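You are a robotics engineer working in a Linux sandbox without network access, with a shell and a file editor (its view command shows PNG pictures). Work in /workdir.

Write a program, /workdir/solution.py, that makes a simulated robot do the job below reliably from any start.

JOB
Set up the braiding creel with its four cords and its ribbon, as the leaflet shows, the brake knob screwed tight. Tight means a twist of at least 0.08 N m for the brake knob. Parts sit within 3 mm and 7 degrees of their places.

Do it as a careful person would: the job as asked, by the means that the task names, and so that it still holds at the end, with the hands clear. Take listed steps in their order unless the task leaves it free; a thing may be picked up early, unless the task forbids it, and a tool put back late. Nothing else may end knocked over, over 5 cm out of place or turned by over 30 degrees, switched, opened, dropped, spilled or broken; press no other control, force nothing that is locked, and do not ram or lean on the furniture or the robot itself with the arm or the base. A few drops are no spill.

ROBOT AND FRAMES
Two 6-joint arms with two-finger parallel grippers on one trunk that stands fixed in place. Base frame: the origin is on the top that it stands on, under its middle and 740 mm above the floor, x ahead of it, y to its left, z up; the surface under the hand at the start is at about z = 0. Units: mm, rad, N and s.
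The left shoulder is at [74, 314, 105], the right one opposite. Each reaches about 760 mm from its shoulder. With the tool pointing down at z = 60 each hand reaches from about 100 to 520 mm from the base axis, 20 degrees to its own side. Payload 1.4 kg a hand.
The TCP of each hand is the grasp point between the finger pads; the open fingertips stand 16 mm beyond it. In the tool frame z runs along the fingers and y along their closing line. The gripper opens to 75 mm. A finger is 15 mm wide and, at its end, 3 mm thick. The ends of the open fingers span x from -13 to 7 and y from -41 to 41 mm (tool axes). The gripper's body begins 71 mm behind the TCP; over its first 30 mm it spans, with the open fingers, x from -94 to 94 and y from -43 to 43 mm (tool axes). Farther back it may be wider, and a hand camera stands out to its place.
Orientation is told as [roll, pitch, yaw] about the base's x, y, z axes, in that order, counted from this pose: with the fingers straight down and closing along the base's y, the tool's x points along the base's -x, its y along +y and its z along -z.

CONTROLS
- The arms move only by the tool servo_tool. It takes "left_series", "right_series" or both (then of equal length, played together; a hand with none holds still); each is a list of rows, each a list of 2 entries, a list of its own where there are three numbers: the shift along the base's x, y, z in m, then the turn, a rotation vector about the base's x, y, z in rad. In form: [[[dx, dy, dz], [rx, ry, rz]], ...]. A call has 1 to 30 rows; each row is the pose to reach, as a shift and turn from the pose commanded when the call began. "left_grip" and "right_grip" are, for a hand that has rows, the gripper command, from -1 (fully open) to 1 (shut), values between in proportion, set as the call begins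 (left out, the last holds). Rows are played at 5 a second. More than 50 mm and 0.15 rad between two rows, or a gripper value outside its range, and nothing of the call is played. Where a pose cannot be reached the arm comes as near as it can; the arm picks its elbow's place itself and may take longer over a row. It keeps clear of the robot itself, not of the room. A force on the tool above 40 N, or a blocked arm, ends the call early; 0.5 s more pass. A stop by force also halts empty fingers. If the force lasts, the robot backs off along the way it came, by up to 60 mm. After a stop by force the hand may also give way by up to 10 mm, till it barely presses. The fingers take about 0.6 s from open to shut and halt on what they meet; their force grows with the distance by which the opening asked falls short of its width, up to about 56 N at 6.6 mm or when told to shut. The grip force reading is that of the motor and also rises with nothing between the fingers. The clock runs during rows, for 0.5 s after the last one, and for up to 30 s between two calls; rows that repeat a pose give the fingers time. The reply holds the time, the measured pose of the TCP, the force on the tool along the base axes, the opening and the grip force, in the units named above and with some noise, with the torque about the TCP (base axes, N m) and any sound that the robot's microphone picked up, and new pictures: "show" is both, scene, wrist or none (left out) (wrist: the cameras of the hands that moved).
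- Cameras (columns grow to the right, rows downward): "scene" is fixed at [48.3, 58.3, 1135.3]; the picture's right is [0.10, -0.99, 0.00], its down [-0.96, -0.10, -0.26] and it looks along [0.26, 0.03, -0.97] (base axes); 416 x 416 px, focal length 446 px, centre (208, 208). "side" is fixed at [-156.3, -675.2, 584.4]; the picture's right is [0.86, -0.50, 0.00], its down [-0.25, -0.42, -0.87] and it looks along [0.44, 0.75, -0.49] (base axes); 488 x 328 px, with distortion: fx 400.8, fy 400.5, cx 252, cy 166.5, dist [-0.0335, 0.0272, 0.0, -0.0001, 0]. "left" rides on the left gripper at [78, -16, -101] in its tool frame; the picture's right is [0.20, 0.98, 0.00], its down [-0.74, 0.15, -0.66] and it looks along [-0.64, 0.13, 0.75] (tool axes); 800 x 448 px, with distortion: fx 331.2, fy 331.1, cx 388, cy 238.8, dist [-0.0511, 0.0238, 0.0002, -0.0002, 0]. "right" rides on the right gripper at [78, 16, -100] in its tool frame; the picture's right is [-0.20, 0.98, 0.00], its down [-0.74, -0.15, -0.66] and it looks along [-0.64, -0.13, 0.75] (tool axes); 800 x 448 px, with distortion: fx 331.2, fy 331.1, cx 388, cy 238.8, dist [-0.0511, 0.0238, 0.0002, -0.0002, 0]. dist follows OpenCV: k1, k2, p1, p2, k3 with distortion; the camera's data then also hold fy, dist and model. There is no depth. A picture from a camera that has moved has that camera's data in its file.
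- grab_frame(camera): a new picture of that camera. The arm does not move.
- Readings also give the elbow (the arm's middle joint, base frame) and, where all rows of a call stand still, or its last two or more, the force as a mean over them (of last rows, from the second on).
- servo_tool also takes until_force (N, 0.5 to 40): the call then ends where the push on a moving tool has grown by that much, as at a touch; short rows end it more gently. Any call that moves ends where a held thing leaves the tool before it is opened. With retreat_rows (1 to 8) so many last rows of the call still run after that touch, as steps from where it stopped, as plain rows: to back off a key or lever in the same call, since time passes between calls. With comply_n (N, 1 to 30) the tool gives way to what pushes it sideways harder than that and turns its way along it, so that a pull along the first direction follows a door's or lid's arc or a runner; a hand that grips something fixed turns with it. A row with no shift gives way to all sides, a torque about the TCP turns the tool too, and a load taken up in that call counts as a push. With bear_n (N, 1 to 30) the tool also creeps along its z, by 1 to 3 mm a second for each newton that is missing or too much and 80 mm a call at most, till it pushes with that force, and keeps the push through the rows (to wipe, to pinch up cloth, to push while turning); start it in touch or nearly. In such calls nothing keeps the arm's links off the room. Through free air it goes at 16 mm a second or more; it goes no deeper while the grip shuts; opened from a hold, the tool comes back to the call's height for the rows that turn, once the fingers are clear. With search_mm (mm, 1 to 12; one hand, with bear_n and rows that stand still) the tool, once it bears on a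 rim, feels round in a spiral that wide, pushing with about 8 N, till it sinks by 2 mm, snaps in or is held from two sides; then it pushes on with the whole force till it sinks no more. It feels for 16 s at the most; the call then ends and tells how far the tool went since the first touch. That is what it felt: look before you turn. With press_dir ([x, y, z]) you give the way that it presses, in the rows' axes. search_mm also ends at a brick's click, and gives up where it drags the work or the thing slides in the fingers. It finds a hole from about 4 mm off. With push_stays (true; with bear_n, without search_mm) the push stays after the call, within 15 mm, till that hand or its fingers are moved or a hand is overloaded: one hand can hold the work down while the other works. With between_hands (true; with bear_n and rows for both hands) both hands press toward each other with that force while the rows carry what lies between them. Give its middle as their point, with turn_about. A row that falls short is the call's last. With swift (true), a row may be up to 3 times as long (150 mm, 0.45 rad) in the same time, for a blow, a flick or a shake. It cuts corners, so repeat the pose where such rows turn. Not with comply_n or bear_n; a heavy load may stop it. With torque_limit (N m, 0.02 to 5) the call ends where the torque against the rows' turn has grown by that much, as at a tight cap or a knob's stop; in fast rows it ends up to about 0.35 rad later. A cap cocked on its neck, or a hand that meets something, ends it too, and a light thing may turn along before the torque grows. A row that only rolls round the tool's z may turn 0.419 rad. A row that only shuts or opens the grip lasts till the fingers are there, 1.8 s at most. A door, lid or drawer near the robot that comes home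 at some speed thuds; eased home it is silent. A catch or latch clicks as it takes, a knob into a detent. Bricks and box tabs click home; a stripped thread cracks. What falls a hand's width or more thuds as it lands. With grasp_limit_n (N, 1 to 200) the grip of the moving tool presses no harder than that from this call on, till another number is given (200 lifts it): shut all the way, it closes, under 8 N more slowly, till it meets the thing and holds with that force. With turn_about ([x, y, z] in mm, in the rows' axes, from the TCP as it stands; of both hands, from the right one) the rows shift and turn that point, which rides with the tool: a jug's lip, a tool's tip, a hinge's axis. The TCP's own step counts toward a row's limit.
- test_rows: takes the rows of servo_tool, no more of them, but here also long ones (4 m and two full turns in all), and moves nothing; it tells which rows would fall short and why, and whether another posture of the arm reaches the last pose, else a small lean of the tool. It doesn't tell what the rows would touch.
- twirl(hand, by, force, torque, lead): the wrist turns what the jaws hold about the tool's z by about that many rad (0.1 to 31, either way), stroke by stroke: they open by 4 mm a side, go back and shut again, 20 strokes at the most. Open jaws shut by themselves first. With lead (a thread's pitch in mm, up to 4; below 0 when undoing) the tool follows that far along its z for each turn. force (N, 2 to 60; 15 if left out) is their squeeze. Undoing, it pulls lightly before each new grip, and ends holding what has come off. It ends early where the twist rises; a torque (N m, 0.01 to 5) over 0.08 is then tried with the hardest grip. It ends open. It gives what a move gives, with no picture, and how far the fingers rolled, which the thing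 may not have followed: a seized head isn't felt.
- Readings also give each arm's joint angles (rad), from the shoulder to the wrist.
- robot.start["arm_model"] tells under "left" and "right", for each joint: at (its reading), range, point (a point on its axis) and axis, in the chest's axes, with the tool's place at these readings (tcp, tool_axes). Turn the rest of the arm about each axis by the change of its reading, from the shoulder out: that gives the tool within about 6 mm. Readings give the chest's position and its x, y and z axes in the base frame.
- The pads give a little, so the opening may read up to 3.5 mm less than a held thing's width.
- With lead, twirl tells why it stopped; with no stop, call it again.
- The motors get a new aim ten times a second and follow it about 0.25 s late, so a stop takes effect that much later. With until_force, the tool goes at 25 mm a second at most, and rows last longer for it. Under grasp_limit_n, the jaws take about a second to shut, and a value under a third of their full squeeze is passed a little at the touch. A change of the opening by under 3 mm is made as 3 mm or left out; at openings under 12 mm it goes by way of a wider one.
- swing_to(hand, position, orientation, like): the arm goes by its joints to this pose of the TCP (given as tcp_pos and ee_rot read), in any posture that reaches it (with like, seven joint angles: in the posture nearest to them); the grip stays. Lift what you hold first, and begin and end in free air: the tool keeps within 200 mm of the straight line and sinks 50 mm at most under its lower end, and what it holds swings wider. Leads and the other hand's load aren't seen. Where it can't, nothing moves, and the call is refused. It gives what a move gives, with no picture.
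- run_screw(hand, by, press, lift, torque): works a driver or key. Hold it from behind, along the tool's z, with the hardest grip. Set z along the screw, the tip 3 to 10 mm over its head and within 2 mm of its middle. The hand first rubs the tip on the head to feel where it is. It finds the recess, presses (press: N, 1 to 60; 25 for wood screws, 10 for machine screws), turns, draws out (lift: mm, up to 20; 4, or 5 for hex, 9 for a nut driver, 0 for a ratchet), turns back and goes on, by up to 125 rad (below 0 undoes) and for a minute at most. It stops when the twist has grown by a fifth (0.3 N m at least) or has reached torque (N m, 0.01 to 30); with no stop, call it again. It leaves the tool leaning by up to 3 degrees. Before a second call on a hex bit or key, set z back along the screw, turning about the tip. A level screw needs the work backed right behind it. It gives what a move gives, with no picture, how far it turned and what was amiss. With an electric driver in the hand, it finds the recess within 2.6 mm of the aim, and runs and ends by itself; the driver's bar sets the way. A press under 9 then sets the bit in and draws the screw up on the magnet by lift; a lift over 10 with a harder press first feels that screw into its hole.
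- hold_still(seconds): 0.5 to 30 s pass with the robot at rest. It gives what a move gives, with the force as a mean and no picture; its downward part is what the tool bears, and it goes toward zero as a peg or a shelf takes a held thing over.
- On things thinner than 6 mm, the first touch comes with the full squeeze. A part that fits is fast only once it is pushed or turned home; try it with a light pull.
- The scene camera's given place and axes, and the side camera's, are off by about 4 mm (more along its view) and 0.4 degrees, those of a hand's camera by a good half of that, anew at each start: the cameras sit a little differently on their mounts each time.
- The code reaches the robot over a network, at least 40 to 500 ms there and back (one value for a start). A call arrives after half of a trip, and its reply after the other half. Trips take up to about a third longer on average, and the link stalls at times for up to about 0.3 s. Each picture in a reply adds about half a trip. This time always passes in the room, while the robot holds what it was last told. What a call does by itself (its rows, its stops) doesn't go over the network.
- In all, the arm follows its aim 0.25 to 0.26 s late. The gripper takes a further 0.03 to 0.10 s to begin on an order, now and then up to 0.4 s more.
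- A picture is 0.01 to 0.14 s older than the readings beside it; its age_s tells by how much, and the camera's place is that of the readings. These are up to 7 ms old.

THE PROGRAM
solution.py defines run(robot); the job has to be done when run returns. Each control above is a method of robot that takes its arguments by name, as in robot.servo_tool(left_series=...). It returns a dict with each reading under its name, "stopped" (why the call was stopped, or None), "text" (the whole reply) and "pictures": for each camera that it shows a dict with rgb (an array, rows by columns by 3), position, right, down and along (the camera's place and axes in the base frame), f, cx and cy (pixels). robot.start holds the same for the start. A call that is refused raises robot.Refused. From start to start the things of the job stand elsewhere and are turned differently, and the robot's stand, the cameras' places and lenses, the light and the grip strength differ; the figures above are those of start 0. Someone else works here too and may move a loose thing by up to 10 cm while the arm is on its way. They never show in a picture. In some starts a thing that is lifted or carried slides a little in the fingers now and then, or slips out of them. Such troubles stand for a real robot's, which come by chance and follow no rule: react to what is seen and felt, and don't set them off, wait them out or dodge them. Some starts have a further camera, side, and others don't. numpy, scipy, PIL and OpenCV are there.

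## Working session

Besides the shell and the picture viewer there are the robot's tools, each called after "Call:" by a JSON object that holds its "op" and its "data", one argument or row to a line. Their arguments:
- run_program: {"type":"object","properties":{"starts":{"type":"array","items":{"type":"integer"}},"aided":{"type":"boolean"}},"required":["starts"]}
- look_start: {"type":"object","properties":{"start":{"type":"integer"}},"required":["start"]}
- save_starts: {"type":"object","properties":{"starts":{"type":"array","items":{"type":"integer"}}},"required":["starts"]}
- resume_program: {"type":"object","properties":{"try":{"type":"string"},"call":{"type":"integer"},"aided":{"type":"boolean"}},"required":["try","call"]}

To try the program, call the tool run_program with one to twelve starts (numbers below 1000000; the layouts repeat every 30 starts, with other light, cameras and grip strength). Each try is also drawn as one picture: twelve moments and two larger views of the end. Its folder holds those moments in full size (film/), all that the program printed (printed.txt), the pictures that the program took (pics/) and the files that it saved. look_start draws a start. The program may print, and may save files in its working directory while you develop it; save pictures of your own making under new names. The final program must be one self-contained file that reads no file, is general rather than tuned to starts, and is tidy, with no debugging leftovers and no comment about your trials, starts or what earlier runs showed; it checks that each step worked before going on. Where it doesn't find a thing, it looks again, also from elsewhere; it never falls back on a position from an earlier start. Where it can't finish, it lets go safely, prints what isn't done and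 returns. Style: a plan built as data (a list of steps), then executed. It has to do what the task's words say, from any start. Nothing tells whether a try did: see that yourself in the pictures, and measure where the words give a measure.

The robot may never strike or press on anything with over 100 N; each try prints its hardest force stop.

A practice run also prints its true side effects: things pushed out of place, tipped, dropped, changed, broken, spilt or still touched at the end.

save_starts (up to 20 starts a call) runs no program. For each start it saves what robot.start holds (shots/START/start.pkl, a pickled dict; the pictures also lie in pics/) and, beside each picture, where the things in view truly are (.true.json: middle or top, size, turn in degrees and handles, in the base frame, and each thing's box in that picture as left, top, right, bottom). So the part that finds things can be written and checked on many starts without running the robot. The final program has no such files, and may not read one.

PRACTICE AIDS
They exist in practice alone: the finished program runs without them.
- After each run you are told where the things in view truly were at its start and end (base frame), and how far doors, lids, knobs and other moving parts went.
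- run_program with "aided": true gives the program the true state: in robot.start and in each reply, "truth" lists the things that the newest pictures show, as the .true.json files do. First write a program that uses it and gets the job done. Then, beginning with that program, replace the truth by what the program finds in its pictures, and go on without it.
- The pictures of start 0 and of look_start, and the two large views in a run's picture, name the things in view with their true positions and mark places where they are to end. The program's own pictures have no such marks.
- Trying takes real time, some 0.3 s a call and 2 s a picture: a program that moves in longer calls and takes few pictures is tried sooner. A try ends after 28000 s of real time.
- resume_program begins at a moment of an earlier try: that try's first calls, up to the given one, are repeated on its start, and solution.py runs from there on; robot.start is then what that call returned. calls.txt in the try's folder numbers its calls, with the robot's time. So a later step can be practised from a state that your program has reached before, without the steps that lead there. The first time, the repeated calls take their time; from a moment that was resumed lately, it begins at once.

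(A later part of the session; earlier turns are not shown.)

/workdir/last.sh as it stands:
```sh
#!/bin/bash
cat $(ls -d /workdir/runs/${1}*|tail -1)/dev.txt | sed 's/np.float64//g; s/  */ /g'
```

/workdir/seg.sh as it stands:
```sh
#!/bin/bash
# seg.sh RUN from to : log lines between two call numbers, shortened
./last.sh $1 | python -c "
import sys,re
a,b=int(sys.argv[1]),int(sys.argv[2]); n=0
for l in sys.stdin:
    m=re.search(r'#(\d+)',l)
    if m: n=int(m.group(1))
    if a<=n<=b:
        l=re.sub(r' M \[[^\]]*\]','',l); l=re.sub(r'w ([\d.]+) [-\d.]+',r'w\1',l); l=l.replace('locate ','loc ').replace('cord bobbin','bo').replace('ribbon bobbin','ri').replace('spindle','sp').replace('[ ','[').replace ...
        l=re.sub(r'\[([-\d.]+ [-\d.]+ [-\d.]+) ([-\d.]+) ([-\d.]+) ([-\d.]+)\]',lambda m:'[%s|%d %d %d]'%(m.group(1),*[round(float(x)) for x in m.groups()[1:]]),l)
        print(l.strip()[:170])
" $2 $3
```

```bash
cd /workdir && cat src/h_plan.py
```

```text
# ---------------------------------------------------------------- choosing grasps and ways

HOVER = 35.0        # the hand looks at a part from this far above its grasp
CRUISE = 150.0      # an empty hand travels at least this high
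TILTS = np.radians([0, 8, 16, 24, 32, 42, 52, 60, 68, 78, 88, 98, 110, 122, 134, 143])
STRETCHED = 0.5     # at this angle the elbow is all but straight
INWARD = 1.4        # swung in by more than this, an arm may meet the trunk
LEANT_BACK = -0.85  # and so may one whose shoulder leans back farther than this
SPARES = (16, 7)    # the fingers open that much wider than a part, or where room is short, that much
SPOTS = [(x, y) for y in (-160, -205, -115, 175, 235, 115) for x in (-65, -5, -125, 55)]


class Seat:
    """Where a part belongs: its foot first meets the mating piece at the height entry and ends at home."""

    def __init__(self, kind, at, entry, home):
        self.kind, self.entry, self.home, self.T = kind, entry, home, pose((*at, home))

    def holds(self, part):
        """Whether the part sits here; the knob counts anywhere along its thread."""
        off, play = part.p - self.T[:3, 3], self.entry - self.home if self.kind is KNOB else 3
        return part.kind is self.kind and np.hypot(*off[:2]) < 4 and -3 < off[2] < play and part.axis[2] > 0.993


@dataclass
class Carry:
    """One arm takes a part and sets it at a pose; grasp is the part's pose in the tool frame."""
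    arm: Arm
    part: Part
    grasp: np.ndarray
    width: float
    source: np.ndarray
    goal: np.ndarray
    cost: float
    manner: tuple
    seat: Seat = None

    @property
    def opening(self):
        return self.width + SPARES[0]


def spins(kind, T):
    """The poses that look the same as T; in the first the part's y lies level."""
    if kind is COMB:
        return [T, T @ pose(R=turn(np.pi * Z))]
    if abs(T[2, 2]) > 0.999:
        return [T @ pose(R=turn(a * Z)) for a in np.radians(np.arange(0, 360, 15))]
    angles = np.arange(0, 360, 15) if abs(T[2, 2]) > 0.8 else (0, 180, 20, -20, 160, 200)
    both = [T, flipped(kind, T)] if kind.reversible and abs(T[2, 2]) < 0.5 else [T]
    return [T @ pose(R=turn((np.arctan2(T[2, 1], T[2, 0]) + a) * Z)) for T in both for a in np.radians(angles)]


def way_up(tool):
    """The direction nearest to up in which the open fingers pass a part between them."""
    return unit(Z - tool[2, 1] * tool[:3, 1])


def way_level(tool):
    """The level direction between the fingers."""
    return cross(way_up(tool), tool[:3, 1])


def approach(bench, part, tool, width, rise):
    """The opening with which the hand comes down to this pose, the points that it passes and their room."""
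    for spare in SPARES:
        points = apply(tool, hand_points(width + spare))
        points = np.vstack([points + h * way_up(tool) for h in (0, 0.4 * rise, rise)])
        fast, loose = bench.room(points, part)
        if not -4 < min(fast - 0.5, loose - 2) < 0:
            break
    return width + spare, points, fast, loose


class Planner:
    """Weighs the ways of carrying one part while all else stays where it is."""

    def __init__(self, bench, arms, part):
        self.bench, self.arms, self.part, self.known = bench, arms, part, {}

    def awkwardness(self, arm, tool, width, rise):
        """What speaks against this tool pose, reached from rise above it: infinite where it can't be."""
        if tool[2, 2] > -0.15 or abs(tool[2, 1]) > 0.55:
            return np.inf
        opening, points, fast, loose = approach(self.bench, self.part, tool, width, rise)
        if fast < 0.5 or loose < 2 or (q := arm.solve(tool)) is None or q[0] > INWARD:
            return np.inf
        if (own := arm.own_room(q, opening)) < 8 or (top := arm.solve(pose(rise * way_up(tool)) @ tool, q)) is None:
            return np.inf
        leeway = min(arm.leeway(q), arm.leeway(top), min(q[2], top[2]) - STRETCHED, INWARD - q[0])
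        tips = self.bench.room(points[np.abs(points - tool[:3, 3]).max(axis=1) > 40], self.part)[0]
        camera, pinched = tool @ arm.mount, apply(tool, PINCH + np.outer(np.linspace(-0.5, 0.5, 4), width * Y))
        hidden = sum(other.hides(pinched, camera[:3, 3], 1) for other in self.bench.loose() if other is not self.part)
        short = np.maximum([(4 - fast) / 4, (14 - min(loose, tips)) / 5, (25 - own) / 15, (0.2 - leeway) / 0.1,
                            (camera[2, 2] + 0.35) / 0.17, 0.6 * np.count_nonzero(hidden)], 0)
        bends = np.array([np.arccos(-tool[2, 2]), q[4] - np.pi / 2, 0.45 * q[5], 2 * tool[2, 1]])
        return short @ short + bends @ bends + 3 * (opening < width + SPARES[0])

    def best_spin(self, arm, grasp, width, T, rise):
        """The least awkward of the poses that look the same as T, and its cost."""
        key = (arm, T.tobytes(), grasp.tobytes(), rise)
            heading, best = arm.heading(T[:3, 3]), (np.inf, None)

            def roll(spun):
                closing = spun[:3, :3] @ grasp[1, :3]
                return np.arccos(np.clip(closing[:2] @ (-np.sin(heading), np.cos(heading)), -1, 1))

            if np.linalg.norm(T[:3, 3] - arm.pivots[1]) < 660:
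                for spun in sorted(spins(self.part.kind, T), key=roll):
                    if roll(spun) > 2.3 or 0.2 * roll(spun) ** 2 > best[0]:
                        break
                    best = min(best, (self.awkwardness(arm, spun @ inverse(grasp), width, rise), spun),
                               key=lambda option: option[0])
            self.known[key] = best

    def grasp(self, pinch, tilt, T):
        """The part's pose in a hand that leans by tilt from its axis, the tips clear of what it rests on at T.

        None where the fingers would meet the part elsewhere.
        """
        key = (pinch, tilt, *T[2, 2:].round(2))
            x, z, width = pinch
            grasp = pose(PINCH) @ inverse(pose((x, 0, z), leaning(0, tilt)))
            tool = min((spun @ inverse(grasp) for spun in spins(self.part.kind, T)), key=lambda tool: tool[2, 2])
            for spare, back in product(SPARES, np.arange(0, 4.6, 0.5)):
                tips = apply(tool, hand_points(width + spare)[:12] - back * Z)
                if self.bench.room(tips, self.part)[0] > 1.7:
                    break
            grasp = pose(back * Z) @ grasp
            free = hand_shape(width).distance(apply(grasp, self.part.shape.creases[:, :3])).min() > -0.6
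            self.known[key] = grasp if free else None

    def carry(self, source, goal, seat=None, limit=np.inf):
        """The best way to take the part from source to goal in one grasp, or None."""
        best, kind, order = None, self.part.kind, 1 if source is self.part.T and not seat else -1
        ends = [(source, HOVER), (goal, max(seat.entry - seat.home + 14, HOVER) if seat else HOVER)]
        slants = np.arccos(np.clip([source[2, 2], goal[2, 2]], -1, 1))
        tilts = TILTS[TILTS < (np.pi if not seat else 0.3 if kind is KNOB else 0.6)]
        tip = 0.3 * (kind is KNOB and slants[0] > slants[1] + 1)     # being turned over, it is let go still tipped
        if seat and self.crowded(goal, 4):
            return None
        for tilt, (rank, pinch), sign, arm in product(sorted(tilts, key=lambda tilt: abs(tilt - slants.mean())),
                                                      enumerate(kind.pinches), (1, -1), self.arms):
            manner, poses, leans = (arm, kind, pinch, sign * tilt), [None, None], np.array([tilt, tilt - tip])
            costs = np.r_[(leans - slants) ** 2, 0.5 * (sign < 0) + 0.5 * rank]
            if costs.max() > 1.7 or (sign < 0 and (seat or tilt == 0)):
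                continue
            costs[2] += 0.7 * max(self.bench.setbacks[manner] - 1, 0) + 1.5 * bool(seat and kind is KNOB and tilt > 0.2)
            grasps = [self.grasp(pinch, sign * lean, source) for lean in leans if costs.sum() < limit]
            if not grasps or any(grasp is None for grasp in grasps):
                continue
            for end in (0, 1)[::order]:
                if costs.sum() < limit:
                    costs[end], poses[end] = self.best_spin(arm, grasps[end], pinch[2], *ends[end])
            if costs.sum() < limit:
                limit, release = costs.sum(), raised(poses[1] @ inverse(grasps[1]) @ grasps[0], 7 * tip)
                best = Carry(arm, self.part, grasps[0], pinch[2], poses[0], release, limit, manner, seat)
        return best

    def crowded(self, T, need):
        """Whether the part, at T, would be nearer than that to something loose."""
        return self.bench.room(apply(T, self.part.shape.creases[::4, :3]), self.part)[1] < need

    def rests(self, upright=True):
        """Poses in which the part could be put down flat on the board, the upright ones first."""
        kind, poses = self.part.kind, [pose((*spot, BOARD_TOP)) for spot in SPOTS]
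        if not upright:
            poses += [lying(kind, spot, a) for spot in np.array(SPOTS) for a in np.radians(np.arange(0, 360, 30))]
        around = np.vstack([kind.shape.creases[::6, :3] + 4 * way for way in (X, Y, Z, -X, -Y, -Z)])
        return [T for T in poses if (ground(apply(T, around)[:, :2]) == BOARD_TOP).all() and not self.crowded(T, 28)]

    def relay(self, goals, seat, limit):
        """The first of the best two carries that take the part to one of the goals, or None."""
        best = None
        for tried, T in enumerate(self.rests(upright=bool(seat))):
            if best and limit < 3 + 0.08 * tried:
                break
            first = self.carry(self.part.T, T, None, limit - 1.5)
            for goal in goals if first else []:
                spent = first.cost + 1.5 + np.linalg.norm([self.part.p, goal[:3, 3]] - T[:3, 3], axis=1).sum() / 400
                if second := self.carry(T, goal, seat, limit - spent):
                    limit = spent + second.cost
                    best = replace(first, cost=limit)
        return best

    def aside(self, wanted):
        """The best carry that puts the part down well away from the wanted places, or None."""
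        best = None
        for T in self.rests(upright=self.part.axis[2] > 0.9):
            if np.linalg.norm(T[:3, 3] - wanted, axis=1).min() > 150:
                best = self.carry(self.part.T, T, None, best.cost - 0.3 if best else 12) or best
        return best


def plan_next(bench, arms, seats):
    """The next carry toward filling one of these seats, which take parts of one kind and are listed by preference."""
    planners = [Planner(bench, arms, part) for part in bench.loose(seats[0].kind)]
    best, limit = None, 14
    standing = [planner for planner in planners if planner.part.axis[2] > 0.993 or planner.part.kind is COMB]
    for (rank, seat), planner in product(enumerate(seats), standing):
        if carry := planner.carry(planner.part.T, seat.T, seat, limit - 2 * rank):
            best, limit = carry, carry.cost + 2 * rank
    for planner in planners if limit > 4 else []:
        if carry := planner.relay([seats[0].T], seats[0], min(limit - 1, 25) if best else 25):
            best, limit = carry, carry.cost + 1
    for planner in planners:
        if limit > 10 and planner.part.axis[2] < 0.9:       # it may be better turned before it is stood up
            if carry := planner.relay(planner.rests(), None, limit - 4 if best else 35):
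                best, limit = carry, carry.cost + 4
    if best:
        return best
    wanted = np.array([seats[0].T[:3, 3]] + [planner.part.middle for planner in planners])
    for part in sorted(bench.loose(), key=lambda part: part.distance(wanted).min()):
        if part.kind not in (COMB, seats[0].kind) and part.distance(wanted).min() < 110:
            if carry := Planner(bench, arms, part).aside(wanted):
                return carry
    raise Trouble(f"no way to bring a {seats[0].kind.name} to its place")


def plan_way(bench, arm, goal, width):
    """Joint angles from here to the goal's, the shoulder lifting the hand as far as need be."""
    points = hand_points(width)
    if arm.held:
        points = np.vstack([points, apply(arm.grasp, arm.held.shape.creases[::6, :3])])

    def room(q):
        fast, loose = bench.room(apply(arm.tool_at(q), points), arm.held)
        return min(fast + 4, loose, arm.own_room(q, width) + 8)

    def lifted(q, height):
        lift = max(height - arm.tool_at(q)[2, 3], 0) / abs(300 * arm.levers(q)[1])
        return q - np.eye(6)[1] * min(lift, max(q[1] - LEANT_BACK, 0))

    ends, best = [arm.q, goal], (-np.inf, None)
    spare = [min(room(q), 22) for q in ends]
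    lowest = min(arm.tool_at(q)[2, 3] for q in ends) if arm.held else CRUISE
    for extra in range(0, 200, 25):
        tops = [lifted(q, lowest + extra) for q in ends]
        path, least = [], np.inf
        for a, b, need in ((ends[0], tops[0], spare[0] - 1), (*tops, 20), (tops[1], goal, spare[1] - 1)):
            count = int(np.ceil(max(stride(arm.tool_at(a), arm.tool_at(b)) / 25, np.abs(a - b).max() / 0.1)))
            leg = list(np.linspace(a, b, count + 1)[1:])
            least = min([least] + [room(q) - need for q in leg])
            path += leg
        if least >= 0:
            return path
        best = max(best, (least - 0.01 * extra, path), key=lambda option: option[0])
    if best[0] < -12:
        raise Trouble(f"the {arm.side} arm has no clear way")
    return best[1]


def plan_vantages(bench, arms, view, target, count):
    """Postures, clear above all parts, from which a hand's camera sees the target well and from different sides."""
    spots, options = target + np.array(list(product((-35, 0, 35), (-35, 0, 35), (0, 30)))), []
    reaches = ((-0.8, 2.1), (-0.4, 1.87), (-0.05, 1.65), (0.25, 1.4), (0.5, 1.07), (0.7, 0.75))
    for arm, turned_by, reach, roll in product(arms, np.linspace(-0.6, 0.6, 7), reaches, np.linspace(-1.2, 1.2, 7)):
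        q = arm.posture(np.clip(-arm.axes[0, 2] * arm.heading(target) + turned_by, -1.2, 1.5), *reach, roll)
        view.T = arm.tool_at(q) @ arm.mount
        view.riders = [(hand_shape(round(arm.width)), inverse(arm.mount))]
        points = apply(arm.tool_at(q), hand_points(round(arm.width)))
        if np.linalg.norm(view.p - target) < 480 and points[:, 2].min() > 115 and min(bench.room(points)) > 25:
            seen = view.sees(spots, bench.bodies) & view.inside(view.project(spots), 25)
            options.append((seen.mean() ** 2 / np.linalg.norm(view.p - target), unit(view.p - target), arm, q))
    chosen = []
    while options and len(chosen) < count:
        chosen.append(max(options, key=lambda o: o[0] * min([0.45] + [np.linalg.norm(o[1] - c[1]) for c in chosen])))
    return [option[2:] for option in chosen]
```

```bash
cd /workdir && cat src/i_work.py
```

```text
# ---------------------------------------------------------------- handling parts

PARKED = (1.2, -0.4, 1.8, 0)
OUTLOOKS = {
    "left": [(0, -0.8, 2.05, 0), (0.4, -0.8, 2.05, -1), (0, -0.4, 1.8, 0.5), (-0.5, -0.1, 1.55, 0),
             (0.2, -0.1, 1.55, -0.7), (0.15, 0.2, 1.3, 0)],
    "right": [(-0.4, -0.4, 1.8, 0), (-0.5, -0.8, 2.05, 0.6), (-0.8, -0.8, 2.05, 0), (-0.8, -0.1, 1.55, 0),
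              (-0.4, 0.2, 1.3, 0), (0, -0.3, 1.7, 0)]}
SQUEEZE, TWIST_SQUEEZE = 28, 22
THREAD_START, PITCH, STROKE, TIGHT = 110, 1.25, 1.7, 0.14
FEELERS = [(0, 0), (0, 0), (2.4, 0), (-2.4, 0), (0, 2), (0, -2), (0, 0), (3, 2), (-3, -2), (3, -2), (-3, 2),
           (5, 0), (-5, 0)]       # offsets between the fingers and along their closing line
DIP = [(-4, 0.12, 10), (-4, 0.12, 0), (3.5, 0.12, 0), (3, 0, -9)]      # the comb's shift, tilt and height at its slot
NOOKS = np.array([(x, y, 20.0) for y in (40, 270, -190, -420) for x in (125, -110)])


class Worker:
    def __init__(self, robot, seats):
        self.robot, self.bench = robot, Bench(robot.start["pictures"]["scene"], seats)
        self.arms = [Arm(robot, side, self.bench.stand) for side in ("left", "right")]
        self.carry, self.first_grasp, self.last_view, self.tried = None, None, None, set()

    # ---- getting about

    def swing(self, arm, q, width=None):
        for other in self.arms:
            if other is not arm and other.tool[2, 3] < 400 and abs(other.q[0] + PARKED[0]) > 0.1:
                self.park(other)
        arm.follow(plan_way(self.bench, arm, q, round(max(width or 0, arm.width))) or [q], width=width)

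    def park(self, arm):
        q = arm.posture(*PARKED)
        if np.abs(q - arm.q).max() > 0.1:
            arm.follow(plan_way(self.bench, arm, q, round(arm.width)))

    def travel(self, arm, T, width=None):
        q = arm.solve(T, margin=0.02)
        if q is None:
            raise Trouble(f"the {arm.side} arm cannot reach there")
        self.swing(arm, q, width)

    def close_in(self, arm, goal, tolerance):
        """Corrects the tool's place until it is that near to the goal."""
        for _ in range(3):
            if np.linalg.norm(gap(arm.tool, goal)[:3] * (1, 1, 0.6)) > tolerance:
                arm.go(goal)

    def rise(self, arm, height):
        if path := arm.reachable(arm.line(pose(height * way_up(arm.tool)) @ arm.tool, 8)):
            arm.follow(path, free=False)

    def settle(self):
        """After a stop the rows of both arms count from wherever these came to rest."""
        for arm in self.arms if any(arm.stopped for arm in self.arms) else []:
            with suppress(self.robot.Refused):
                arm.settle_aim()

    def wake(self):
        """Lifts both hands clear of the parts before anything is known about these."""
        for arm in self.arms:
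            with suppress(Trouble):
                arm.follow([arm.q - 0.15 * np.eye(6)[1]], free=False)
        self.free_hands()

    # ---- finding the parts

    def peer(self, target, count):
        """Close views of a place."""
        views = []
        for arm, q in plan_vantages(self.bench, self.arms, self.last_view, target, count):
            self.swing(arm, q)
            views.append(self.bench.look(arm))
        return views

    def outlook(self):
        """Views of the whole table."""
        views = []
        for arm in self.arms:
            for posture in OUTLOOKS[arm.side]:
                self.swing(arm, arm.posture(*posture), 75)
                views.append(self.bench.look(arm))
            self.park(arm)
        self.last_view = copy(views[-1])
        views.append(self.bench.overview(self.robot.grab_frame(camera="scene")["pictures"]["scene"]))
        return [view for view in views if view.placed]

    def strays(self, views):
        """The parts that were fitted but that these views do not show in their places."""
        marks = {part: sum(view.support([part], self.bench.bodies) for view in views)
                 for part in self.bench.parts if part.seat}
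        return [part for part, (borne, count) in marks.items() if borne < 0.35 * count - 5]

    def gather(self, views, area):
        """Looks in these views for the parts still missing; a doubtful or fallen one is looked at from near."""
        bench, search = self.bench, Search(views, self.bench.bodies)
        for first_pass, kind in product((True, False), KINDS):
            likely = [seat.T for seat in bench.empty(bench.seats) if seat.kind is kind and seat in self.tried]
            likely += [COMB_STORE] * (kind is COMB)
            doubts = 0
            for lead in search.leads(kind, bench.missing(kind) + 7, area, likely) if bench.missing(kind) else []:
                credit = search.credit(lead)
                plain = credit > 0.56 and lead.flat and lead.axis[2] > 0.99
                if not bench.missing(kind) or credit < 0.28 or doubts > 3 or (first_pass and not plain):
                    continue
                if not plain:
                    near = Search(self.peer(lead.middle, 3), bench.bodies)
                    around = lead.middle[:2, None] + (-50, 50)
                    leads = near.leads(kind, 5, around, [lead.T] * lead.flat) if near.views else []
                    if not leads or near.credit(leads[0]) < 0.45:
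                        doubts += 1
                        continue
                    lead = leads[0]
                bench.parts.append(lead)
                search.explain(lead)

    def survey(self):
        """Finds all parts that are not in their places, if need be by going over the table bit by bit."""
        bench, views = self.bench, self.outlook()
        bench.parts = [part for part in bench.parts if part.seat]
        bench.follow_base(views)
        strays = self.strays(views)
        bench.parts = [part for part in bench.parts if part not in strays]
        bench.find_leaflet(views[1::2])
        self.gather(views, TABLE)
        for nook in NOOKS:
            if any(map(bench.missing, KINDS)):
                self.gather(self.peer(nook, 3) + views[-1:], nook[:2, None] + (-125, 125))

    def inspect(self):
        """A last look at the whole creel."""
        if self.strays(self.peer(np.array([0, 0, 70.0]), 3)):
            raise Trouble("a part has left its place")

    # ---- taking and putting down

    def take(self, carry):
        """Shuts the fingers on the part."""
        arm, part, bench = carry.arm, carry.part, self.bench
        part.T, self.carry = carry.source, carry
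        firm = firmness((5, 5, 1), (0.003, 0.003, 0.05)) if part.flat else firmness(2.5, 0.06)
        ways = [(0, firm + firmness(1.2, 1), CLOSE[3:]), (0.08, firm, CLOSE[3:]), (0.1, firm, CLOSE)]

        def grasping(height=0.0):
            tool = part.T @ inverse(carry.grasp)
            return pose(height * way_up(tool)) @ tool

        def sight():
            view, guess = bench.look(arm), part.T
            if bench.relocate(part, view, guess, ways) < 0.4 or apart(part.kind, part.T, guess) > 9:
                raise Trouble(f"the {part.kind.name} is not where it was")

        self.travel(arm, grasping(HOVER), approach(bench, part, grasping(), carry.width, HOVER)[0])
        sight()
        self.close_in(arm, grasping(HOVER), 2.5)
        arm.go(grasping(4), step=8)
        sight()
        arm.go(grasping())
        self.close_in(arm, grasping(), 1.2)
        arm.grip(0, grasp_limit_n=SQUEEZE)
        if all(abs(arm.width - width + 1) > 4 for _, _, width in part.kind.pinches):
            raise Trouble(f"the fingers did not close on the {part.kind.name}")
        arm.held, carry.width = part, arm.width + 1
        arm.grasp = self.first_grasp = inverse(arm.tool) @ part.T
        self.regard(arm)
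        self.first_grasp = arm.grasp

    def check_hold(self, arm):
        if abs(arm.width - self.carry.width + 1) > 4:
            raise Trouble(f"the {self.carry.part.kind.name} has left the fingers")

    def regard(self, arm):
        """Looks at how the part lies in the fingers, in which it may slide."""
        view, part = self.bench.look(arm), arm.held
        self.check_hold(arm)
        guess, tool, stood = part.T, view.T @ inverse(arm.mount), self.carry.source[2, 2] > 0.999
        firm = firmness((0.6, 0.6, 3), 0.004) if stood else firmness(2, 0.04)
        ways = [(0, firm, CLOSE[3:]), (0.03, firm, CLOSE), (0.12, firmness(4, 0.12), CLOSE)]
        if self.bench.relocate(part, view, tool @ self.first_grasp, ways) < 0.3:
            part.T = guess
        if stood:       # its distance from the camera is vague, but it can only have slid downward
            level, ray = way_level(tool), unit(part.middle - view.p)
            off = level @ (apply(tool, PINCH) - apply(part.T @ inverse(self.first_grasp), PINCH))
            part.T = pose(ray * np.clip(off * (ray @ level) / ((ray @ level) ** 2 + 0.06), -4, 4)) @ part.T
        arm.grasp = inverse(tool) @ part.T

    @staticmethod
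    def holding(arm, T, foot):
        """The tool pose that holds the part over T with its foot at that height."""
        return raised(T, foot - T[2, 3]) @ inverse(arm.grasp)

    @staticmethod
    def foot(arm):
        return (arm.tool @ arm.grasp)[2, 3]

    def let_go(self, arm):
        part = arm.held
        arm.grip(self.carry.opening)
        arm.held = None
        self.rise(arm, HOVER)
        return part, self.bench.look(arm)

    def set_down(self, arm, T):
        self.rise(arm, 24)
        self.travel(arm, self.holding(arm, T, T[2, 3] + 20))
        self.regard(arm)
        arm.go(self.holding(arm, T, T[2, 3] - 2), step=4, free=False)
        arm.held.T, arm.held.flat = T, True
        part, view = self.let_go(arm)
        part.T = resting_poses(part)[0]
        if self.bench.locate(part, view, RESTING) < 0.42:
            raise Trouble(f"the {part.kind.name} did not stay where it was put")

    # ---- fitting parts into their places

    def dip(self, arm, T, seat):
        """Dips one end of the comb into its slot, draws it against the slot's end and lowers the other."""
        end = -1 if arm.grasp[2, 0] > 0 else 1
        for shift, tilt, height in DIP:
            tilted = T @ pose(end * shift * X, turn(end * tilt * Y))
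            arm.go(self.holding(arm, tilted, seat.entry + height), step=3, free=False)

    def enter(self, arm, T, seat, depth):
        """Lowers the part that far into its seat; where it lands on the rim, it is lifted and tried a little aside."""
        self.tried.add(seat)
        self.rise(arm, 24)
        self.travel(arm, self.holding(arm, T, seat.entry + 14))
        self.regard(arm)
        arm.go(self.holding(arm, T, seat.entry + 9), step=4)
        for feeler in FEELERS:
            aimed = pose(feeler[0] * way_level(arm.tool) + feeler[1] * cross(Z, way_level(arm.tool))) @ T
            arm.go(self.holding(arm, aimed, seat.entry + 6), step=4)
            self.regard(arm)
            if seat.kind is COMB:
                self.dip(arm, aimed, seat)
            else:
                for height in (4, 2):
                    arm.go(self.holding(arm, aimed, seat.entry + height), step=4)
                arm.go(self.holding(arm, aimed, seat.entry - depth - 3), step=3, free=False)
            held = arm.tool @ arm.grasp
            if held[2, 3] < seat.entry - depth:
                # A seat draws the hand toward its middle, but a bobbin tips in the fingers and pushes it off.
                off = (held - aimed)[:2, 3] * (1.3 if seat.kind is BOBBIN else 0)
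                arm.grasp = inverse(arm.tool) @ pose((*T[:2, 3] + off, held[2, 3]), held[:3, :3])
                return
            self.rise(arm, 10)
        raise Trouble(f"the {seat.kind.name} does not go in")

    def confirm(self, part, view, seat):
        """Checks by the picture that the part has come to rest in its seat."""
        for views in (lambda: [view], lambda: self.peer(seat.T[:3, 3], 2)):
            part.T, seen = self.carry.goal, views()
            fit([(v, part) for v in seen], {part: firmness((1, 1, 3), 0.01)}, self.bench.bodies, CLOSE)
            if max(v.share(part, self.bench.bodies) for v in seen) > 0.42 and seat.holds(part):
                part.T, part.seat = self.carry.goal, seat
                return
        raise Trouble(f"the {part.kind.name} does not sit in its place")

    def lower(self, arm, T, seat):
        """Lowers a part that has entered its seat; where it cocks, the hand first goes back over the middle."""
        for _ in range(8):
            before = self.foot(arm)
            if np.hypot(*(arm.tool @ arm.grasp - T)[:2, 3]) > 2:
                arm.go(self.holding(arm, T, before + 1), free=False)
            foot = max(before - 12, seat.home - 1.5)
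            arm.go(self.holding(arm, T, foot), step=4, free=False)
            if self.foot(arm) > foot + 7 and self.foot(arm) < seat.entry - 22:
                return arm.go(arm.tool, free=False)     # it binds in the fingers, and slides home once let go
            if foot < seat.home:
                return
        raise Trouble(f"the {seat.kind.name} binds")

    def press_home(self, arm, T, seat):
        """Pushes a spindle down until it sinks no more: let go any higher, it would rebound out of its hole."""
        for depth in (5, 8):
            before = self.foot(arm)
            arm.go(self.holding(arm, T, seat.home - depth), step=3, free=False)
            if self.foot(arm) > before - 0.7:
                break
        if self.foot(arm) > seat.home + 2.8:
            raise Trouble(f"the {seat.kind.name} binds in its hole")

    def insert(self, arm, T, seat):
        self.enter(arm, T, seat, 6)
        self.lower(arm, T, seat)
        if seat.kind is SPINDLE:
            self.press_home(arm, T, seat)
        arm.held.T = T
        self.confirm(*self.let_go(arm), seat)

    def sweep(self, arm, T, end, pitch=0.0, **options):
        """Turns the tool toward that angle about the knob, which stands at T; returns where it then stands."""
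        start = gap(arm.tool, T @ inverse(arm.grasp))[5]
        angles = np.linspace(start, end, int(abs(end - start) / 0.125) + 2)[1:]
        poses = [T @ pose(pitch * (a - start) / (2 * np.pi) * Z, turn(a * Z)) @ inverse(arm.grasp) for a in angles]
        arm.trace(poses, least=0.3, free=False, **options)
        return raised(T, pitch * (gap(arm.tool, T @ inverse(arm.grasp))[5] - start) / (2 * np.pi))

    def screw(self, arm, T, seat):
        """Turns the knob down its stud until it stops; it is tight when a fresh grip meets that stop at once."""
        knob, started = arm.held, seat.holds(arm.held)
        if not started:
            self.enter(arm, T, seat, seat.entry - THREAD_START - 1.6)
        knob.T, arm.held = knob.T if started else raised(T, THREAD_START - seat.home), None
        try:
            for stroke in range(18):
                knob.T = self.sweep(arm, knob.T, -STROKE, PITCH * (knob.p[2] > seat.home), torque_limit=TIGHT)
                arm.grip(self.carry.opening)
                if stroke % 3 == 0:
                    self.bench.look(arm)
                self.sweep(arm, knob.T, STROKE)
                arm.grip(0, grasp_limit_n=TWIST_SQUEEZE)
                self.check_hold(arm)
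            raise Trouble("the knob does not get tight")
        except Stop as stop:
            if "torque" not in str(stop):
                raise
        arm.grip(self.carry.opening)
        self.rise(arm, HOVER)
        self.settle()
        self.confirm(knob, self.bench.look(arm), seat)
        if stroke or not started:
            knob.seat = None

    def fill(self, seats):
        """Fills all these seats, by way of other places where one grasp will not do."""
        for _ in range(4 * len(seats) + 1):
            for seat, part in product(seats, self.bench.loose()):
                if seat.holds(part) and part.kind is not KNOB:
                    part.seat = seat
            if not self.bench.empty(seats):
                return
            if not self.bench.loose(seats[0].kind):
                raise Trouble(f"no {seats[0].kind.name} is to be seen")
            carry = plan_next(self.bench, self.arms, self.bench.empty(seats))
            self.bench.setbacks[carry.manner] += 1
            self.take(carry)
            if not carry.seat:
                self.set_down(carry.arm, carry.goal)
            elif carry.part.kind is KNOB:
                self.screw(carry.arm, carry.goal, carry.seat)
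            else:
                self.insert(carry.arm, carry.goal, carry.seat)
            self.bench.setbacks[carry.manner] -= 1
        raise Trouble("the parts do not get to their places")

    # ---- after trouble

    def put_back(self, arm):
        if arm.held:
            arm.grip(0)
            self.check_hold(arm)
            self.set_down(arm, self.carry.source)

    def back_off(self, arm):
        arm.held = None
        if self.carry and arm is self.carry.arm and arm.tool[2, 3] < CRUISE:
            arm.grip(max(self.carry.opening, arm.width))
            self.rise(arm, 50)

    def free_hands(self):
        """Puts back what is still held, opens the fingers and goes clear."""
        for step, arm in product((self.put_back, self.back_off, self.park), self.arms):
            self.settle()
            with suppress(Trouble, self.robot.Refused):
                step(arm)


# ---------------------------------------------------------------- the job

ATTEMPTS = 12
PLAN = [
    ("the ribbon bobbin on the post", [Seat(RIBBON, POST, 113, 73)]),
    ("the brake disc on the post", [Seat(DISC, POST, 113, 91)]),
    ("the brake knob screwed tight", [Seat(KNOB, POST, 113, 102.3)]),
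    ("the four spindles in their holes", [Seat(SPINDLE, at, PLATE_TOP, 17) for at in HOLES]),
    ("the four cord bobbins on the spindles", [Seat(BOBBIN, at, 101, 43) for at in HOLES]),
    ("the comb in its slot", [Seat(COMB, SLOT, RAIL_TOP, 33)]),
]


def run(robot):
    worker = Worker(robot, [seat for _, seats in PLAN for seat in seats])
    worker.wake()
    for _ in range(ATTEMPTS):
        try:
            worker.survey()
            if worker.bench.loose() or any(map(worker.bench.missing, KINDS)):
                for _, seats in PLAN:
                    worker.fill(seats)
                worker.inspect()
            break
        except (Trouble, robot.Refused) as trouble:
            print(f"Looking again: {trouble}")
        finally:
            worker.free_hands()
    left = [name for name, seats in PLAN if worker.bench.empty(seats)]
    print("Not done: " + "; ".join(left) if left else "The creel is set up.")
```

```bash
cd /workdir && cat replay.py && cat devtail.py && cat xc.py && cat t60.py && ls runs | tail -20
```

```text
import glob,pickle,cv2,numpy as np,os,sys
from montage import mont
class Refused(Exception): pass
class End(BaseException): pass
def rundir(run): return sorted(glob.glob(f'/workdir/runs/{run}*'))[-1]
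class Replay:
    Refused=Refused
    def __init__(s,run,stop=None):
        s.dir=rundir(run); s.L=pickle.load(open(s.dir+'/log.pkl','rb')); s.i=0; s.stop=stop; s.files={}
        for cam in ('left','right','scene','side'):
            F=sorted(glob.glob(f'{s.dir}/pics/*_{cam}.png'),key=lambda f:int(os.path.basename(f).split('_')[0]))
            I=[i for i,l in enumerate(s.L) if isinstance(l[2],dict) and cam in l[2].get('pictures',{})]
            if len(F)!=len(I): print('pictures',cam,len(F),len(I))
            s.files.update({(i,cam):f for i,f in zip(I,F)})
        s.start=s.get(0)
    def get(s,i):
        r=s.L[i][2]
        if isinstance(r,str): raise Refused(r)
        r=dict(r); r['pictures']={k:{**p,'rgb':cv2.imread(s.files[i,k])[...,::-1].copy()} for k,p in r.get('pictures',{}).items()}
        return r
    def __getattr__(s,name):
        def call(**kw):
            s.i+=1
            if s.i>=len(s.L) or (s.stop and s.i>s.stop): raise End()
            if s.L[s.i][0]!=name or s.L[s.i][1].get('show')!=kw.get('show'): print('DIVERGED at',s.i,s.L[s.i][0],name); raise End()
            return s.get(s.i)
        return call
def load(files):
    G={'OFFLINE':1}
    for f in files: exec(compile(open(f).read(),f,'exec'),G)
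    return G
def play(G,run,stop=None):
    R=G['_R']=Replay(run,stop)
    try: G['run'](R)
    except End: pass
    return R
def draw(view,bodies,others=(),k=1,box=None,gamma=.7,label=None):
    im=np.clip(getattr(view,'raw',view.rgb),0,255); im=(255*(im/255)**gamma).astype(np.uint8)[...,::-1]
    x0,y0,x1,y1=[int(v) for v in box] if box is not None else (0,0,*view.size)
    x0=max(x0,0);y0=max(y0,0)
    im=cv2.resize(np.ascontiguousarray(im[y0:y1,x0:x1]),None,fx=k,fy=k,interpolation=cv2.INTER_CUBIC)
    for i,b in enumerate(bodies):
        _,uv,_=view.outline(b,others)
        for u in (uv-[x0,y0]+.5)*k-.5: cv2.circle(im,tuple((u*16).round().astype(int)),12 if k>1.5 else 6,[(0,255,0),(255,0,255),(0,255,255),(255,255,0)][i%4],-1,cv2.LINE_AA,4)
    if label is not None: cv2.putText(im,str(label),(4,16),0,.5,(0,255,255),1,cv2.LINE_AA)
    return im
def keepraw(G):
    V=G['View']; i0=V.__init__
    def init(s,p): i0(s,p); s.raw=p['rgb']; s.n=G['_R'].i if '_R' in G else 0
    V.__init__=init


import pickle, traceback, time as _time
np.set_printoptions(precision=3, suppress=True, linewidth=200)
_LOG = open('dev.txt', 'w') if 'OFFLINE' not in globals() else None
def P(*a):
    if _LOG is None: print(*a)
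    else: print(*a, file=_LOG, flush=True)
def _slim(r):
    if not isinstance(r, dict): return r
    r = dict(r)
    if 'pictures' in r: r['pictures'] = {k: {a: b for a, b in p.items() if a != 'rgb'} for k, p in r['pictures'].items()}
    return r
class Proxy:
    def __init__(s, robot):
        s.r = robot; s.start = robot.start; s.Refused = robot.Refused; s.log = [('start', {}, _slim(robot.start))]; s.truth = robot.start.get('truth')
    def __getattr__(s, name):
        def call(**kw):
            try: rep = getattr(s.r, name)(**kw)
            except s.Refused as e:
                s.log.append((name, kw, str(e))); P('REFUSED', name, e); raise
            s.log.append((name, kw, _slim(rep)))
            if rep.get('truth'): s.truth = rep['truth']
            extra = [l for l in rep.get('text', '').split('\n') if not l.startswith(('left_', 'right_', 'chest', 'time', 'left joints', 'right joints'))]
            if name != 'grab_frame' and (extra or rep.get('stopped')): P('  #%d %s:' % (len(s.log) - 1, name), ' | '.join(extra)[:400], rep.get('stopped'))
            return rep
        return call
_run = globals().get('run')
def run(robot):
    px = Proxy(robot); t = _time.process_time()
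    try: (globals().get('main') or _run)(px)
    except Exception:
        P(traceback.format_exc()); print(traceback.format_exc()[-600:])
    finally:
        P('cpu %.0f s, %d calls' % (_time.process_time() - t, len(px.log) - 1))
        if _LOG is not None: pickle.dump(px.log, open('log.pkl', 'wb'))

HT={'spindle':84,'comb':54,'cord bobbin':50,'ribbon bobbin':18,'brake disc':11,'brake knob':21}
TK={'creel spindle':SPINDLE,'guide comb':COMB,'cord bobbin':BOBBIN,'ribbon bobbin':RIBBON,'brake disc':DISC,'brake knob':KNOB}
K3=np.repeat([1,1e3],3)
def truth_parts(robot,T=None):
    t=[t for t in robot.start['truth'] if t['name']=='creel base'][0]; S=inverse(pose([*t['centre'][:2],0],turn(np.radians(t['yaw'])*Z))); out=[]
    for t in T or robot.start['truth']:
        if t['name'] in TK:
            k=TK[t['name']]; p=Part(k,S@pose(t['centre'],turn(np.radians(t['yaw'])*Z))@pose(-HT[k.name]/2*Z)); p.t=t; out.append(p)
    return out
def showc(c):
    f=lambda T:np.degrees(c.arm.solve(T@inverse(c.grasp),margin=-1)[5]).round()
    return '%s %s t%d p%d r%d/%d c%.1f %s>%s%s'%(c.part.kind.name,c.arm.side[0].upper(),np.degrees(np.arctan2(-c.grasp[0,2],-c.grasp[2,2])).round(),c.width,f(c.source),f(c.goal),c.cost,c.source[:3,3].round().astype(int),c.goal[:3,3].round().astype(int),' seat' if c.seat else '')
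def instrument(robot):
    global plan_next
    n=lambda:'#%d'%(len(robot.log)-1)
    def tr(part):
        if not robot.truth: return ''
        c=[p for p in truth_parts(robot,robot.truth) if p.kind is part.kind]
        if not c: return ''
        p=min(c,key=lambda p:np.linalg.norm(p.middle-part.middle)); return 'err %s tilt %s/%.0f'%((apply(part.T,HT[part.kind.name]/2*Z)-apply(p.T,HT[p.kind.name]/2*Z)).round(1),p.t['tilt'],np.degrees(np.arccos(np.clip(part.axis[2],-1,1))))
    p0=Arm.picture
    def picture(s):
        v=p0(s); v.T0=v.T; v.n=len(robot.log)-1; return v
    Arm.picture=picture
    l0=Bench.look
    def look(s,arm):
        v=l0(s,arm); P(' look',arm.side[0],n(),'' if v.placed else 'UNPLACED',(gap(v.T,v.T0)*K3).round(1),'%.0f/%d'%tuple(v.support(s.fixtures,s.bodies)),('held %.0f/%d '%tuple(v.support([arm.held],s.bodies))+str(arm.held.p.round(1))+tr(arm.held)) if arm.held else ''); return v
    Bench.look=look
    c0=Bench.locate
    def locate(s,part,*a,**k):
        T=part.T; r=c0(s,part,*a,**k); P('  locate',part.kind.name,'%.2f'%r,(gap(part.T,T)*K3).round(1),part.p.round(1),tr(part)); return r
    Bench.locate=locate
    def state(arm,t):
        r=arm.reply; h=arm.side; P('    ',n(),t,'F',r[h+'_contact_force'],'M',r[h+'_moment'],'w',r[h+'_width'],r[h+'_finger_force'],'' if not arm.held else (arm.tool@arm.grasp)[:3,3].round(1))
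    g0=Arm.trace
    def trace(s,Ts,*a,**k):
        try: g0(s,Ts,*a,**k)
        finally: state(s,'%s %s'%('slide' if k.get('press') else 'miss',(gap(s.tool,Ts[-1])*K3).round(1)))
    Arm.trace=trace
    e0=Worker.enter
    def enter(s,arm,T,seat,depth):
        a=len(robot.log)
        try: e0(s,arm,T,seat,depth)
        finally: P('=== entered',n(),seat.kind.name,'calls',len(robot.log)-a,'inject',getattr(s.carry,'inj',np.zeros(3)).round(1))
    Worker.enter=enter
    rg0=Worker.regard
    rng=np.random.default_rng(int(robot.start['left_tcp_pos'][0]*10))
    def regard(s,arm):
        rg0(s,arm); arm.held.T=arm.tool@arm.grasp; P('  regard',arm.held.p.round(1),tr(arm.held))
        if INJECT and s.carry.seat and np.hypot(*(arm.held.p[:2]-s.carry.seat.T[:2,3]))<12 and s.carry.part.kind is not KNOB:
            if not hasattr(s.carry,'inj'): s.carry.inj=rng.choice([-1,1])*rng.uniform(*INJ)*way_level(arm.tool)+rng.uniform(-1.2,1.2)*arm.tool[:3,1]
            arm.grasp=inverse(arm.tool)@pose(s.carry.inj)@arm.tool@arm.grasp
    Worker.regard=regard
    r0=Arm.grip
    def grip(s,*a,**k): r0(s,*a,**k); state(s,'grip')
    Arm.grip=grip
    n0=plan_next
    def plan_next(*a):
        t=_time.process_time(); c=n0(*a); P('=====',n(),showc(c),'%.0fs'%(_time.process_time()-t)); return c
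    s0=Worker.survey
    def survey(s,*a):
        t=_time.process_time(); s0(s,*a); P('===== survey',n(),'%.0fs'%(_time.process_time()-t),'leaflet',s.bench.leaflet.p.round())
        for p in s.bench.loose(): P('   found',p.kind.name,p.p.round(1),p.flat,tr(p))
    Worker.survey=survey
    st0=Worker.strays
    def strays(s,views):
        P('  seated',' '.join('%s %.0f/%d'%(p.kind.name[-6:],*sum(v.support([p],s.bench.bodies) for v in views)) for p in s.bench.parts if p.seat)); return st0(s,views)
    Worker.strays=strays
    le0=Search.leads
    def leads(s,kind,*a,**k):
        r=le0(s,kind,*a,**k); P('  leads',kind.name,len(s.views),' '.join('%.2f%s t%.0f'%(s.credit(p),p.middle.round().astype(int),np.degrees(np.arccos(np.clip(p.axis[2],-1,1)))) for p in r[:kind.count+2])); return r
    Search.leads=leads
    t0=Trouble.__init__
    def tinit(s,*a): t0(s,*a); P('===== TROUBLE',n(),*a)
    Trouble.__init__=tinit
    return state
def main(robot):
    instrument(robot); _run(robot)
ATTEMPTS=7; INJECT=False; INJ=(1.8,3.5)
import re,glob,numpy as np,sys
num=lambda s:np.array([float(x) for x in re.findall(r'-?\d+\.?\d*(?:e-?\d+)?',s)])
tot=0; sl=[]
for d in sorted(glob.glob('runs/03[0-9]_*')+glob.glob('runs/04[2-46-9]*')+glob.glob('runs/028*')+glob.glob('runs/05*')):
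    try: lines=open(d+'/dev.txt').read().split('\n')
    except: continue
    if any('inject [' in l and 'inject [0. 0. 0.]' not in l for l in lines): continue
    for i,l in enumerate(lines):
        if l.startswith('  regard') and 'err' in l and 'held' in lines[i-4] and 'err' in lines[i-4]:
            tot+=1; e=num(re.search(r'err \[(.*?)\]',l).group(1)); e0=num(re.search(r'err \[(.*?)\]',lines[i-4]).group(1))
            if np.abs(e0).max()>4 or np.abs(e).max()>3.5:
                kind=re.search(r'locate (\D+)',lines[i-1]).group(1)
                print(d[5:],re.search(r'#\d+',lines[i-4]).group(0),kind,'before',e0,'after',e,[re.search(r' (\d\.\d\d)',x).group(1) for x in lines[i-3:i]],l.split('tilt')[1])
print(tot)
043_start150
043_start151
043_start152
043_start156
044_start166
044_start171
044_start173
044_start175
044_start176
044_start186
045_start168
045_start170
045_start173
045_start179
046_start173
046_start176
046_start183
046_start193
046_start204
046_start209
```

```bash
cd /workdir && ./seg.sh "046*start176" 390 405 | cut -c1-220; echo ------; ./seg.sh "046*start193" 490 530 | cut -c1-220
```

```text
look r #391 [0.2 -0.1 -0.5|-1 2 -1] 191/205
seated bobbin 328/391 e disc 186/232 pindle 348/470 pindle 299/409 pindle 316/403 e knob 197/255
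leads comb 13 0.72[70 -334 36] t0 0.50[70 -317 36] t0 0.23[46 -523 26] t22
leads bo 13 0.83[-45 139 34] t0 0.83[-45 139 34] t0 0.82[47 305 34] t0 0.82[-122 186 34] t0 0.82[47 305 34] t0 0.81[-121 186 34] t0
leads sp 13 0.50[231 326 10] t97 0.49[232 328 10] t97 0.45[190 336 23] t56 0.43[186 335 25] t56 0.21[-88 -520 10] t97 0.00[61 -350 19] t97
leads sp 13 0.50[231 326 10] t97 0.49[232 328 10] t97 0.45[190 336 23] t56 0.43[186 335 25] t56 0.21[-88 -520 10] t97 0.00[61 -350 19] t97
look l #395 [1.2 -0.2 0.1|-2 1 -5] 184/189
look l #397 [0.1 0.4 -1.2|-2 -2 3] 193/200
look l #399 [-1.3 0.3 -1.|0 -4 0] 217/234
leads sp 3 0.59[233 329 10] t97 0.58[233 329 10] t97 0.52[233 328 9] t96 0.43[191 340 12] t88 0.26[234 333 10] t97 0.21[255 322 10] t97
===== survey #399 43s leaflet [184. -61. -0.]
found comb [70.3 -334.4 9.2] True err [0. 0.6 0.2] tilt 0/0
found bo [-44.6 139.4 9.1] True err [0.4 -0.6 0.1] tilt 0/0
found bo [47.4 304.6 9.] True err [0.4 -0.4 -0.] tilt 0/0
found bo [-121.5 186.3 9.1] True err [0.5 -0.7 0.1] tilt 0/0
found bo [-103.5 256.6 9.1] True err [0.5 -0.4 0.1] tilt 0/0
found sp [191.6 340.2 14.7] True err [-1. -0.4 -0.4] tilt 97/97
===== #399 sp L t122 p10 r-34/-22 c10.4 [192 340 15]>[-125 -135 24] 48s
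look l #401 UNPLACED [0. 0. 0.|0 0 0] 0/0
loc sp 0.11 [0.4 0.8 0.2|0 0 28] [192. 341. 14.9] err [-0.4 1.6 -0.2] tilt 97/97
loc sp 0.12 [0.3 0.8 0.3|0 0 28] [191.9 341. 15.] err [-0.5 1.6 -0.1] tilt 97/97
loc sp 0.28 [-1.9 4.2 -0.9|0 0 38] [189.7 344.4 13.8] err [-2.6 5.4 -1.4] tilt 97/97
===== TROUBLE #401 the sp is not where it was
#402 grip F [-0.5 -0.3 -1.0] w26.0
------
#490 grip F [-0.9 0.3 -0.9] w9.0
look l #491 [-0.1 0.3 0.2|-1 2 1] 426/480 held 2/4 [120.5 99.1 26.5]err [-1.6 1.5 -1.] tilt 101/104
loc sp 0.17 [-0.2 -0.5 0.1|-7 -6 -2] [120.3 98.6 26.6] err [-1.8 0.8 -0.5] tilt 101/104
loc sp 0.17 [0. -0.4 0.3|-7 -5 -2] [120.5 98.7 26.7] err [-1.6 1. -0.4] tilt 101/104
loc sp 0.17 [-0.3 -0.7 0.1|-10 -8 -3] [120.2 98.4 26.6] err [-2. 0.6 -0.4] tilt 101/104
regard [120.6 99. 26.5] err [-1.6 1.3 -1.] tilt 101/104
look l #494 [0.3 0.5 1.3|3 3 -2] 285/316 held 1/4 [-125.9 -135.5 44.1]err [1. 2.8 -0.1] tilt 94/97
loc sp 0.27 [1.1 -0.4 1.4|3 0 0] [-124.8 -135.9 45.5] err [2.1 2.5 1.2] tilt 94/97
loc sp 0.14 [0.1 -0.4 1.1|-7 0 -1] [-125.8 -135.9 45.2] err [1. 2.4 1.3] tilt 94/97
loc sp 0.25 [0. -0.6 1.|-13 0 -1] [-125.9 -136.1 45.1] err [1. 2.2 1.5] tilt 94/96
regard [-125.9 -135.5 44.] err [1. 2.8 -0.1] tilt 94/97
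#495 miss [-1.3 -0.1 2.|2 3 0] F [-0.7 1.4 4.2] w8.6 [-126.3 -135.3 23.9]
#496 grip F [-0.4 -0.7 1.5] w25.7 [-124.6 -134.7 21.9]
look l #498 [-0.1 -0.1 0.7|2 2 2] 268/300
loc sp 0.81 [-0.8 -3.8 0.|0 0 1] [-125.8 -138.9 24.] err [1.2 -0.6 -0.1] tilt 97/97
===== #498 sp R t-60 p10 r-49/66 c8.1 [-126 -139 24]>[-125 -160 9] 3s
look r #503 [-1.7 -1.2 0.7|1 5 2] 231/281
loc sp 0.90 [-0.1 0.9 0.6|1 0 -4] [-125.9 -138. 24.5] err [0.9 0.3 0.4] tilt 97/97
loc sp 0.89 [-0.1 1. 0.5|1 0 -4] [-125.9 -137.9 24.5] err [0.9 0.4 0.3] tilt 97/97
loc sp 0.89 [-0.1 1. 0.5|1 0 -4] [-125.9 -137.9 24.5] err [0.9 0.4 0.3] tilt 97/97
#504 miss [0.9 0.6 1.4|5 2 1] F [-1.2 -1.5 -1.0] w25.7
#505 miss [-0.3 -0.6 0.1|2 1 -2] F [-0.2 -1.2 0.9] w25.7
look r #506 [-0.4 -1. -0.2|2 2 0] 207/240
loc sp 0.87 [-0.4 -0.7 0.1|1 0 6] [-126.4 -138.7 24.6] err [0.8 -0.4 0.5] tilt 97/97
loc sp 0.87 [-0.4 -0.9 0.1|0 0 5] [-126.4 -138.9 24.7] err [0.7 -0.6 0.5] tilt 97/97
loc sp 0.87 [-0.4 -1. 0.2|0 0 5] [-126.4 -139. 24.7] err [0.7 -0.7 0.6] tilt 97/97
#507 miss [0.6 0. -0.5|1 4 -3] F [-0.2 -0.1 0.0] w25.7
#508 grip F [0.0 -1.6 3.1] w8.6
look r #509 [0.1 -0.4 -0.2|3 2 1] 249/270 held 9/39 [-126.5 -139. 25.1]err [-0.4 -0.7 0.7] tilt 97/97
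loc sp 0.73 [0.5 -1.7 1.5|10 -1 4] [-126. -140.7 26.6] err [0.3 -2.3 1.8] tilt 97/98
loc sp 0.73 [0.4 -1.7 1.5|10 -1 5] [-126.1 -140.7 26.6] err [0.3 -2.3 1.9] tilt 97/98
loc sp 0.74 [0. -2.6 5.|49 -1 9] [-126.5 -141.7 30.1] err [0. -3. 3.7] tilt 97/100
regard [-125.9 -140.7 26.4] err [0.4 -2.3 1.7] tilt 97/98
look r #512 [-0.5 1.5 2.8|0 -5 3] 272/321 held 5/42 [-124.3 -157.5 32.7]err [3. -1.5 22.7] tilt 2/0
loc sp 0.09 [0. -0.2 -0.2|7 4 0] [-124.2 -157.8 32.5] err [3.2 -2.1 22.5] tilt 2/1
loc sp 0.24 [0.6 -1.4 -0.3|19 51 0] [-123.7 -159. 32.5] err [5.7 -3.8 22.4] tilt 2/3
loc sp 0.45 [5.4 -4.5 12.|34 53 -1] [-118.9 -162.1 44.7] err [10.6 -7.5 34.6] tilt 2/4
regard [-118.9 -162.1 44.5] err [10.6 -7.6 34.4] tilt 2/4
#513 miss [2.6 7.5 31.7|121 87 -40] F [1.0 -1.9 11.4] w8.6 [-126.3 -146.9 39.]
#514 grip F [-0.7 -1.4 6.9] w25.7 [-127.1 -155.1 18.]
look r #516 [-0. 0.2 0.|-3 1 2] 289/346
loc sp 0.27 [0.7 5.7 0.|0 0 0] [-124.3 -154.3 9.] err [43.7 -42.3 35.] tilt 106/0
===== TROUBLE #516 the sp did not stay where it was put
#517 grip F [0.2 -0.7 -0.9] w25.7
look l #521 [-1. -1.4 0.5|0 -4 3] 443/492
look l #523 [-1.1 0.7 0.1|2 -2 0] 317/358
look l #525 [0.6 -0.7 -0.9|1 3 0] 322/364
look l #527 [0.3 -0.5 -0.4|1 1 0] 504/583
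look l #529 [-0.4 -0.6 0.4|0 1 3] 331/365
```

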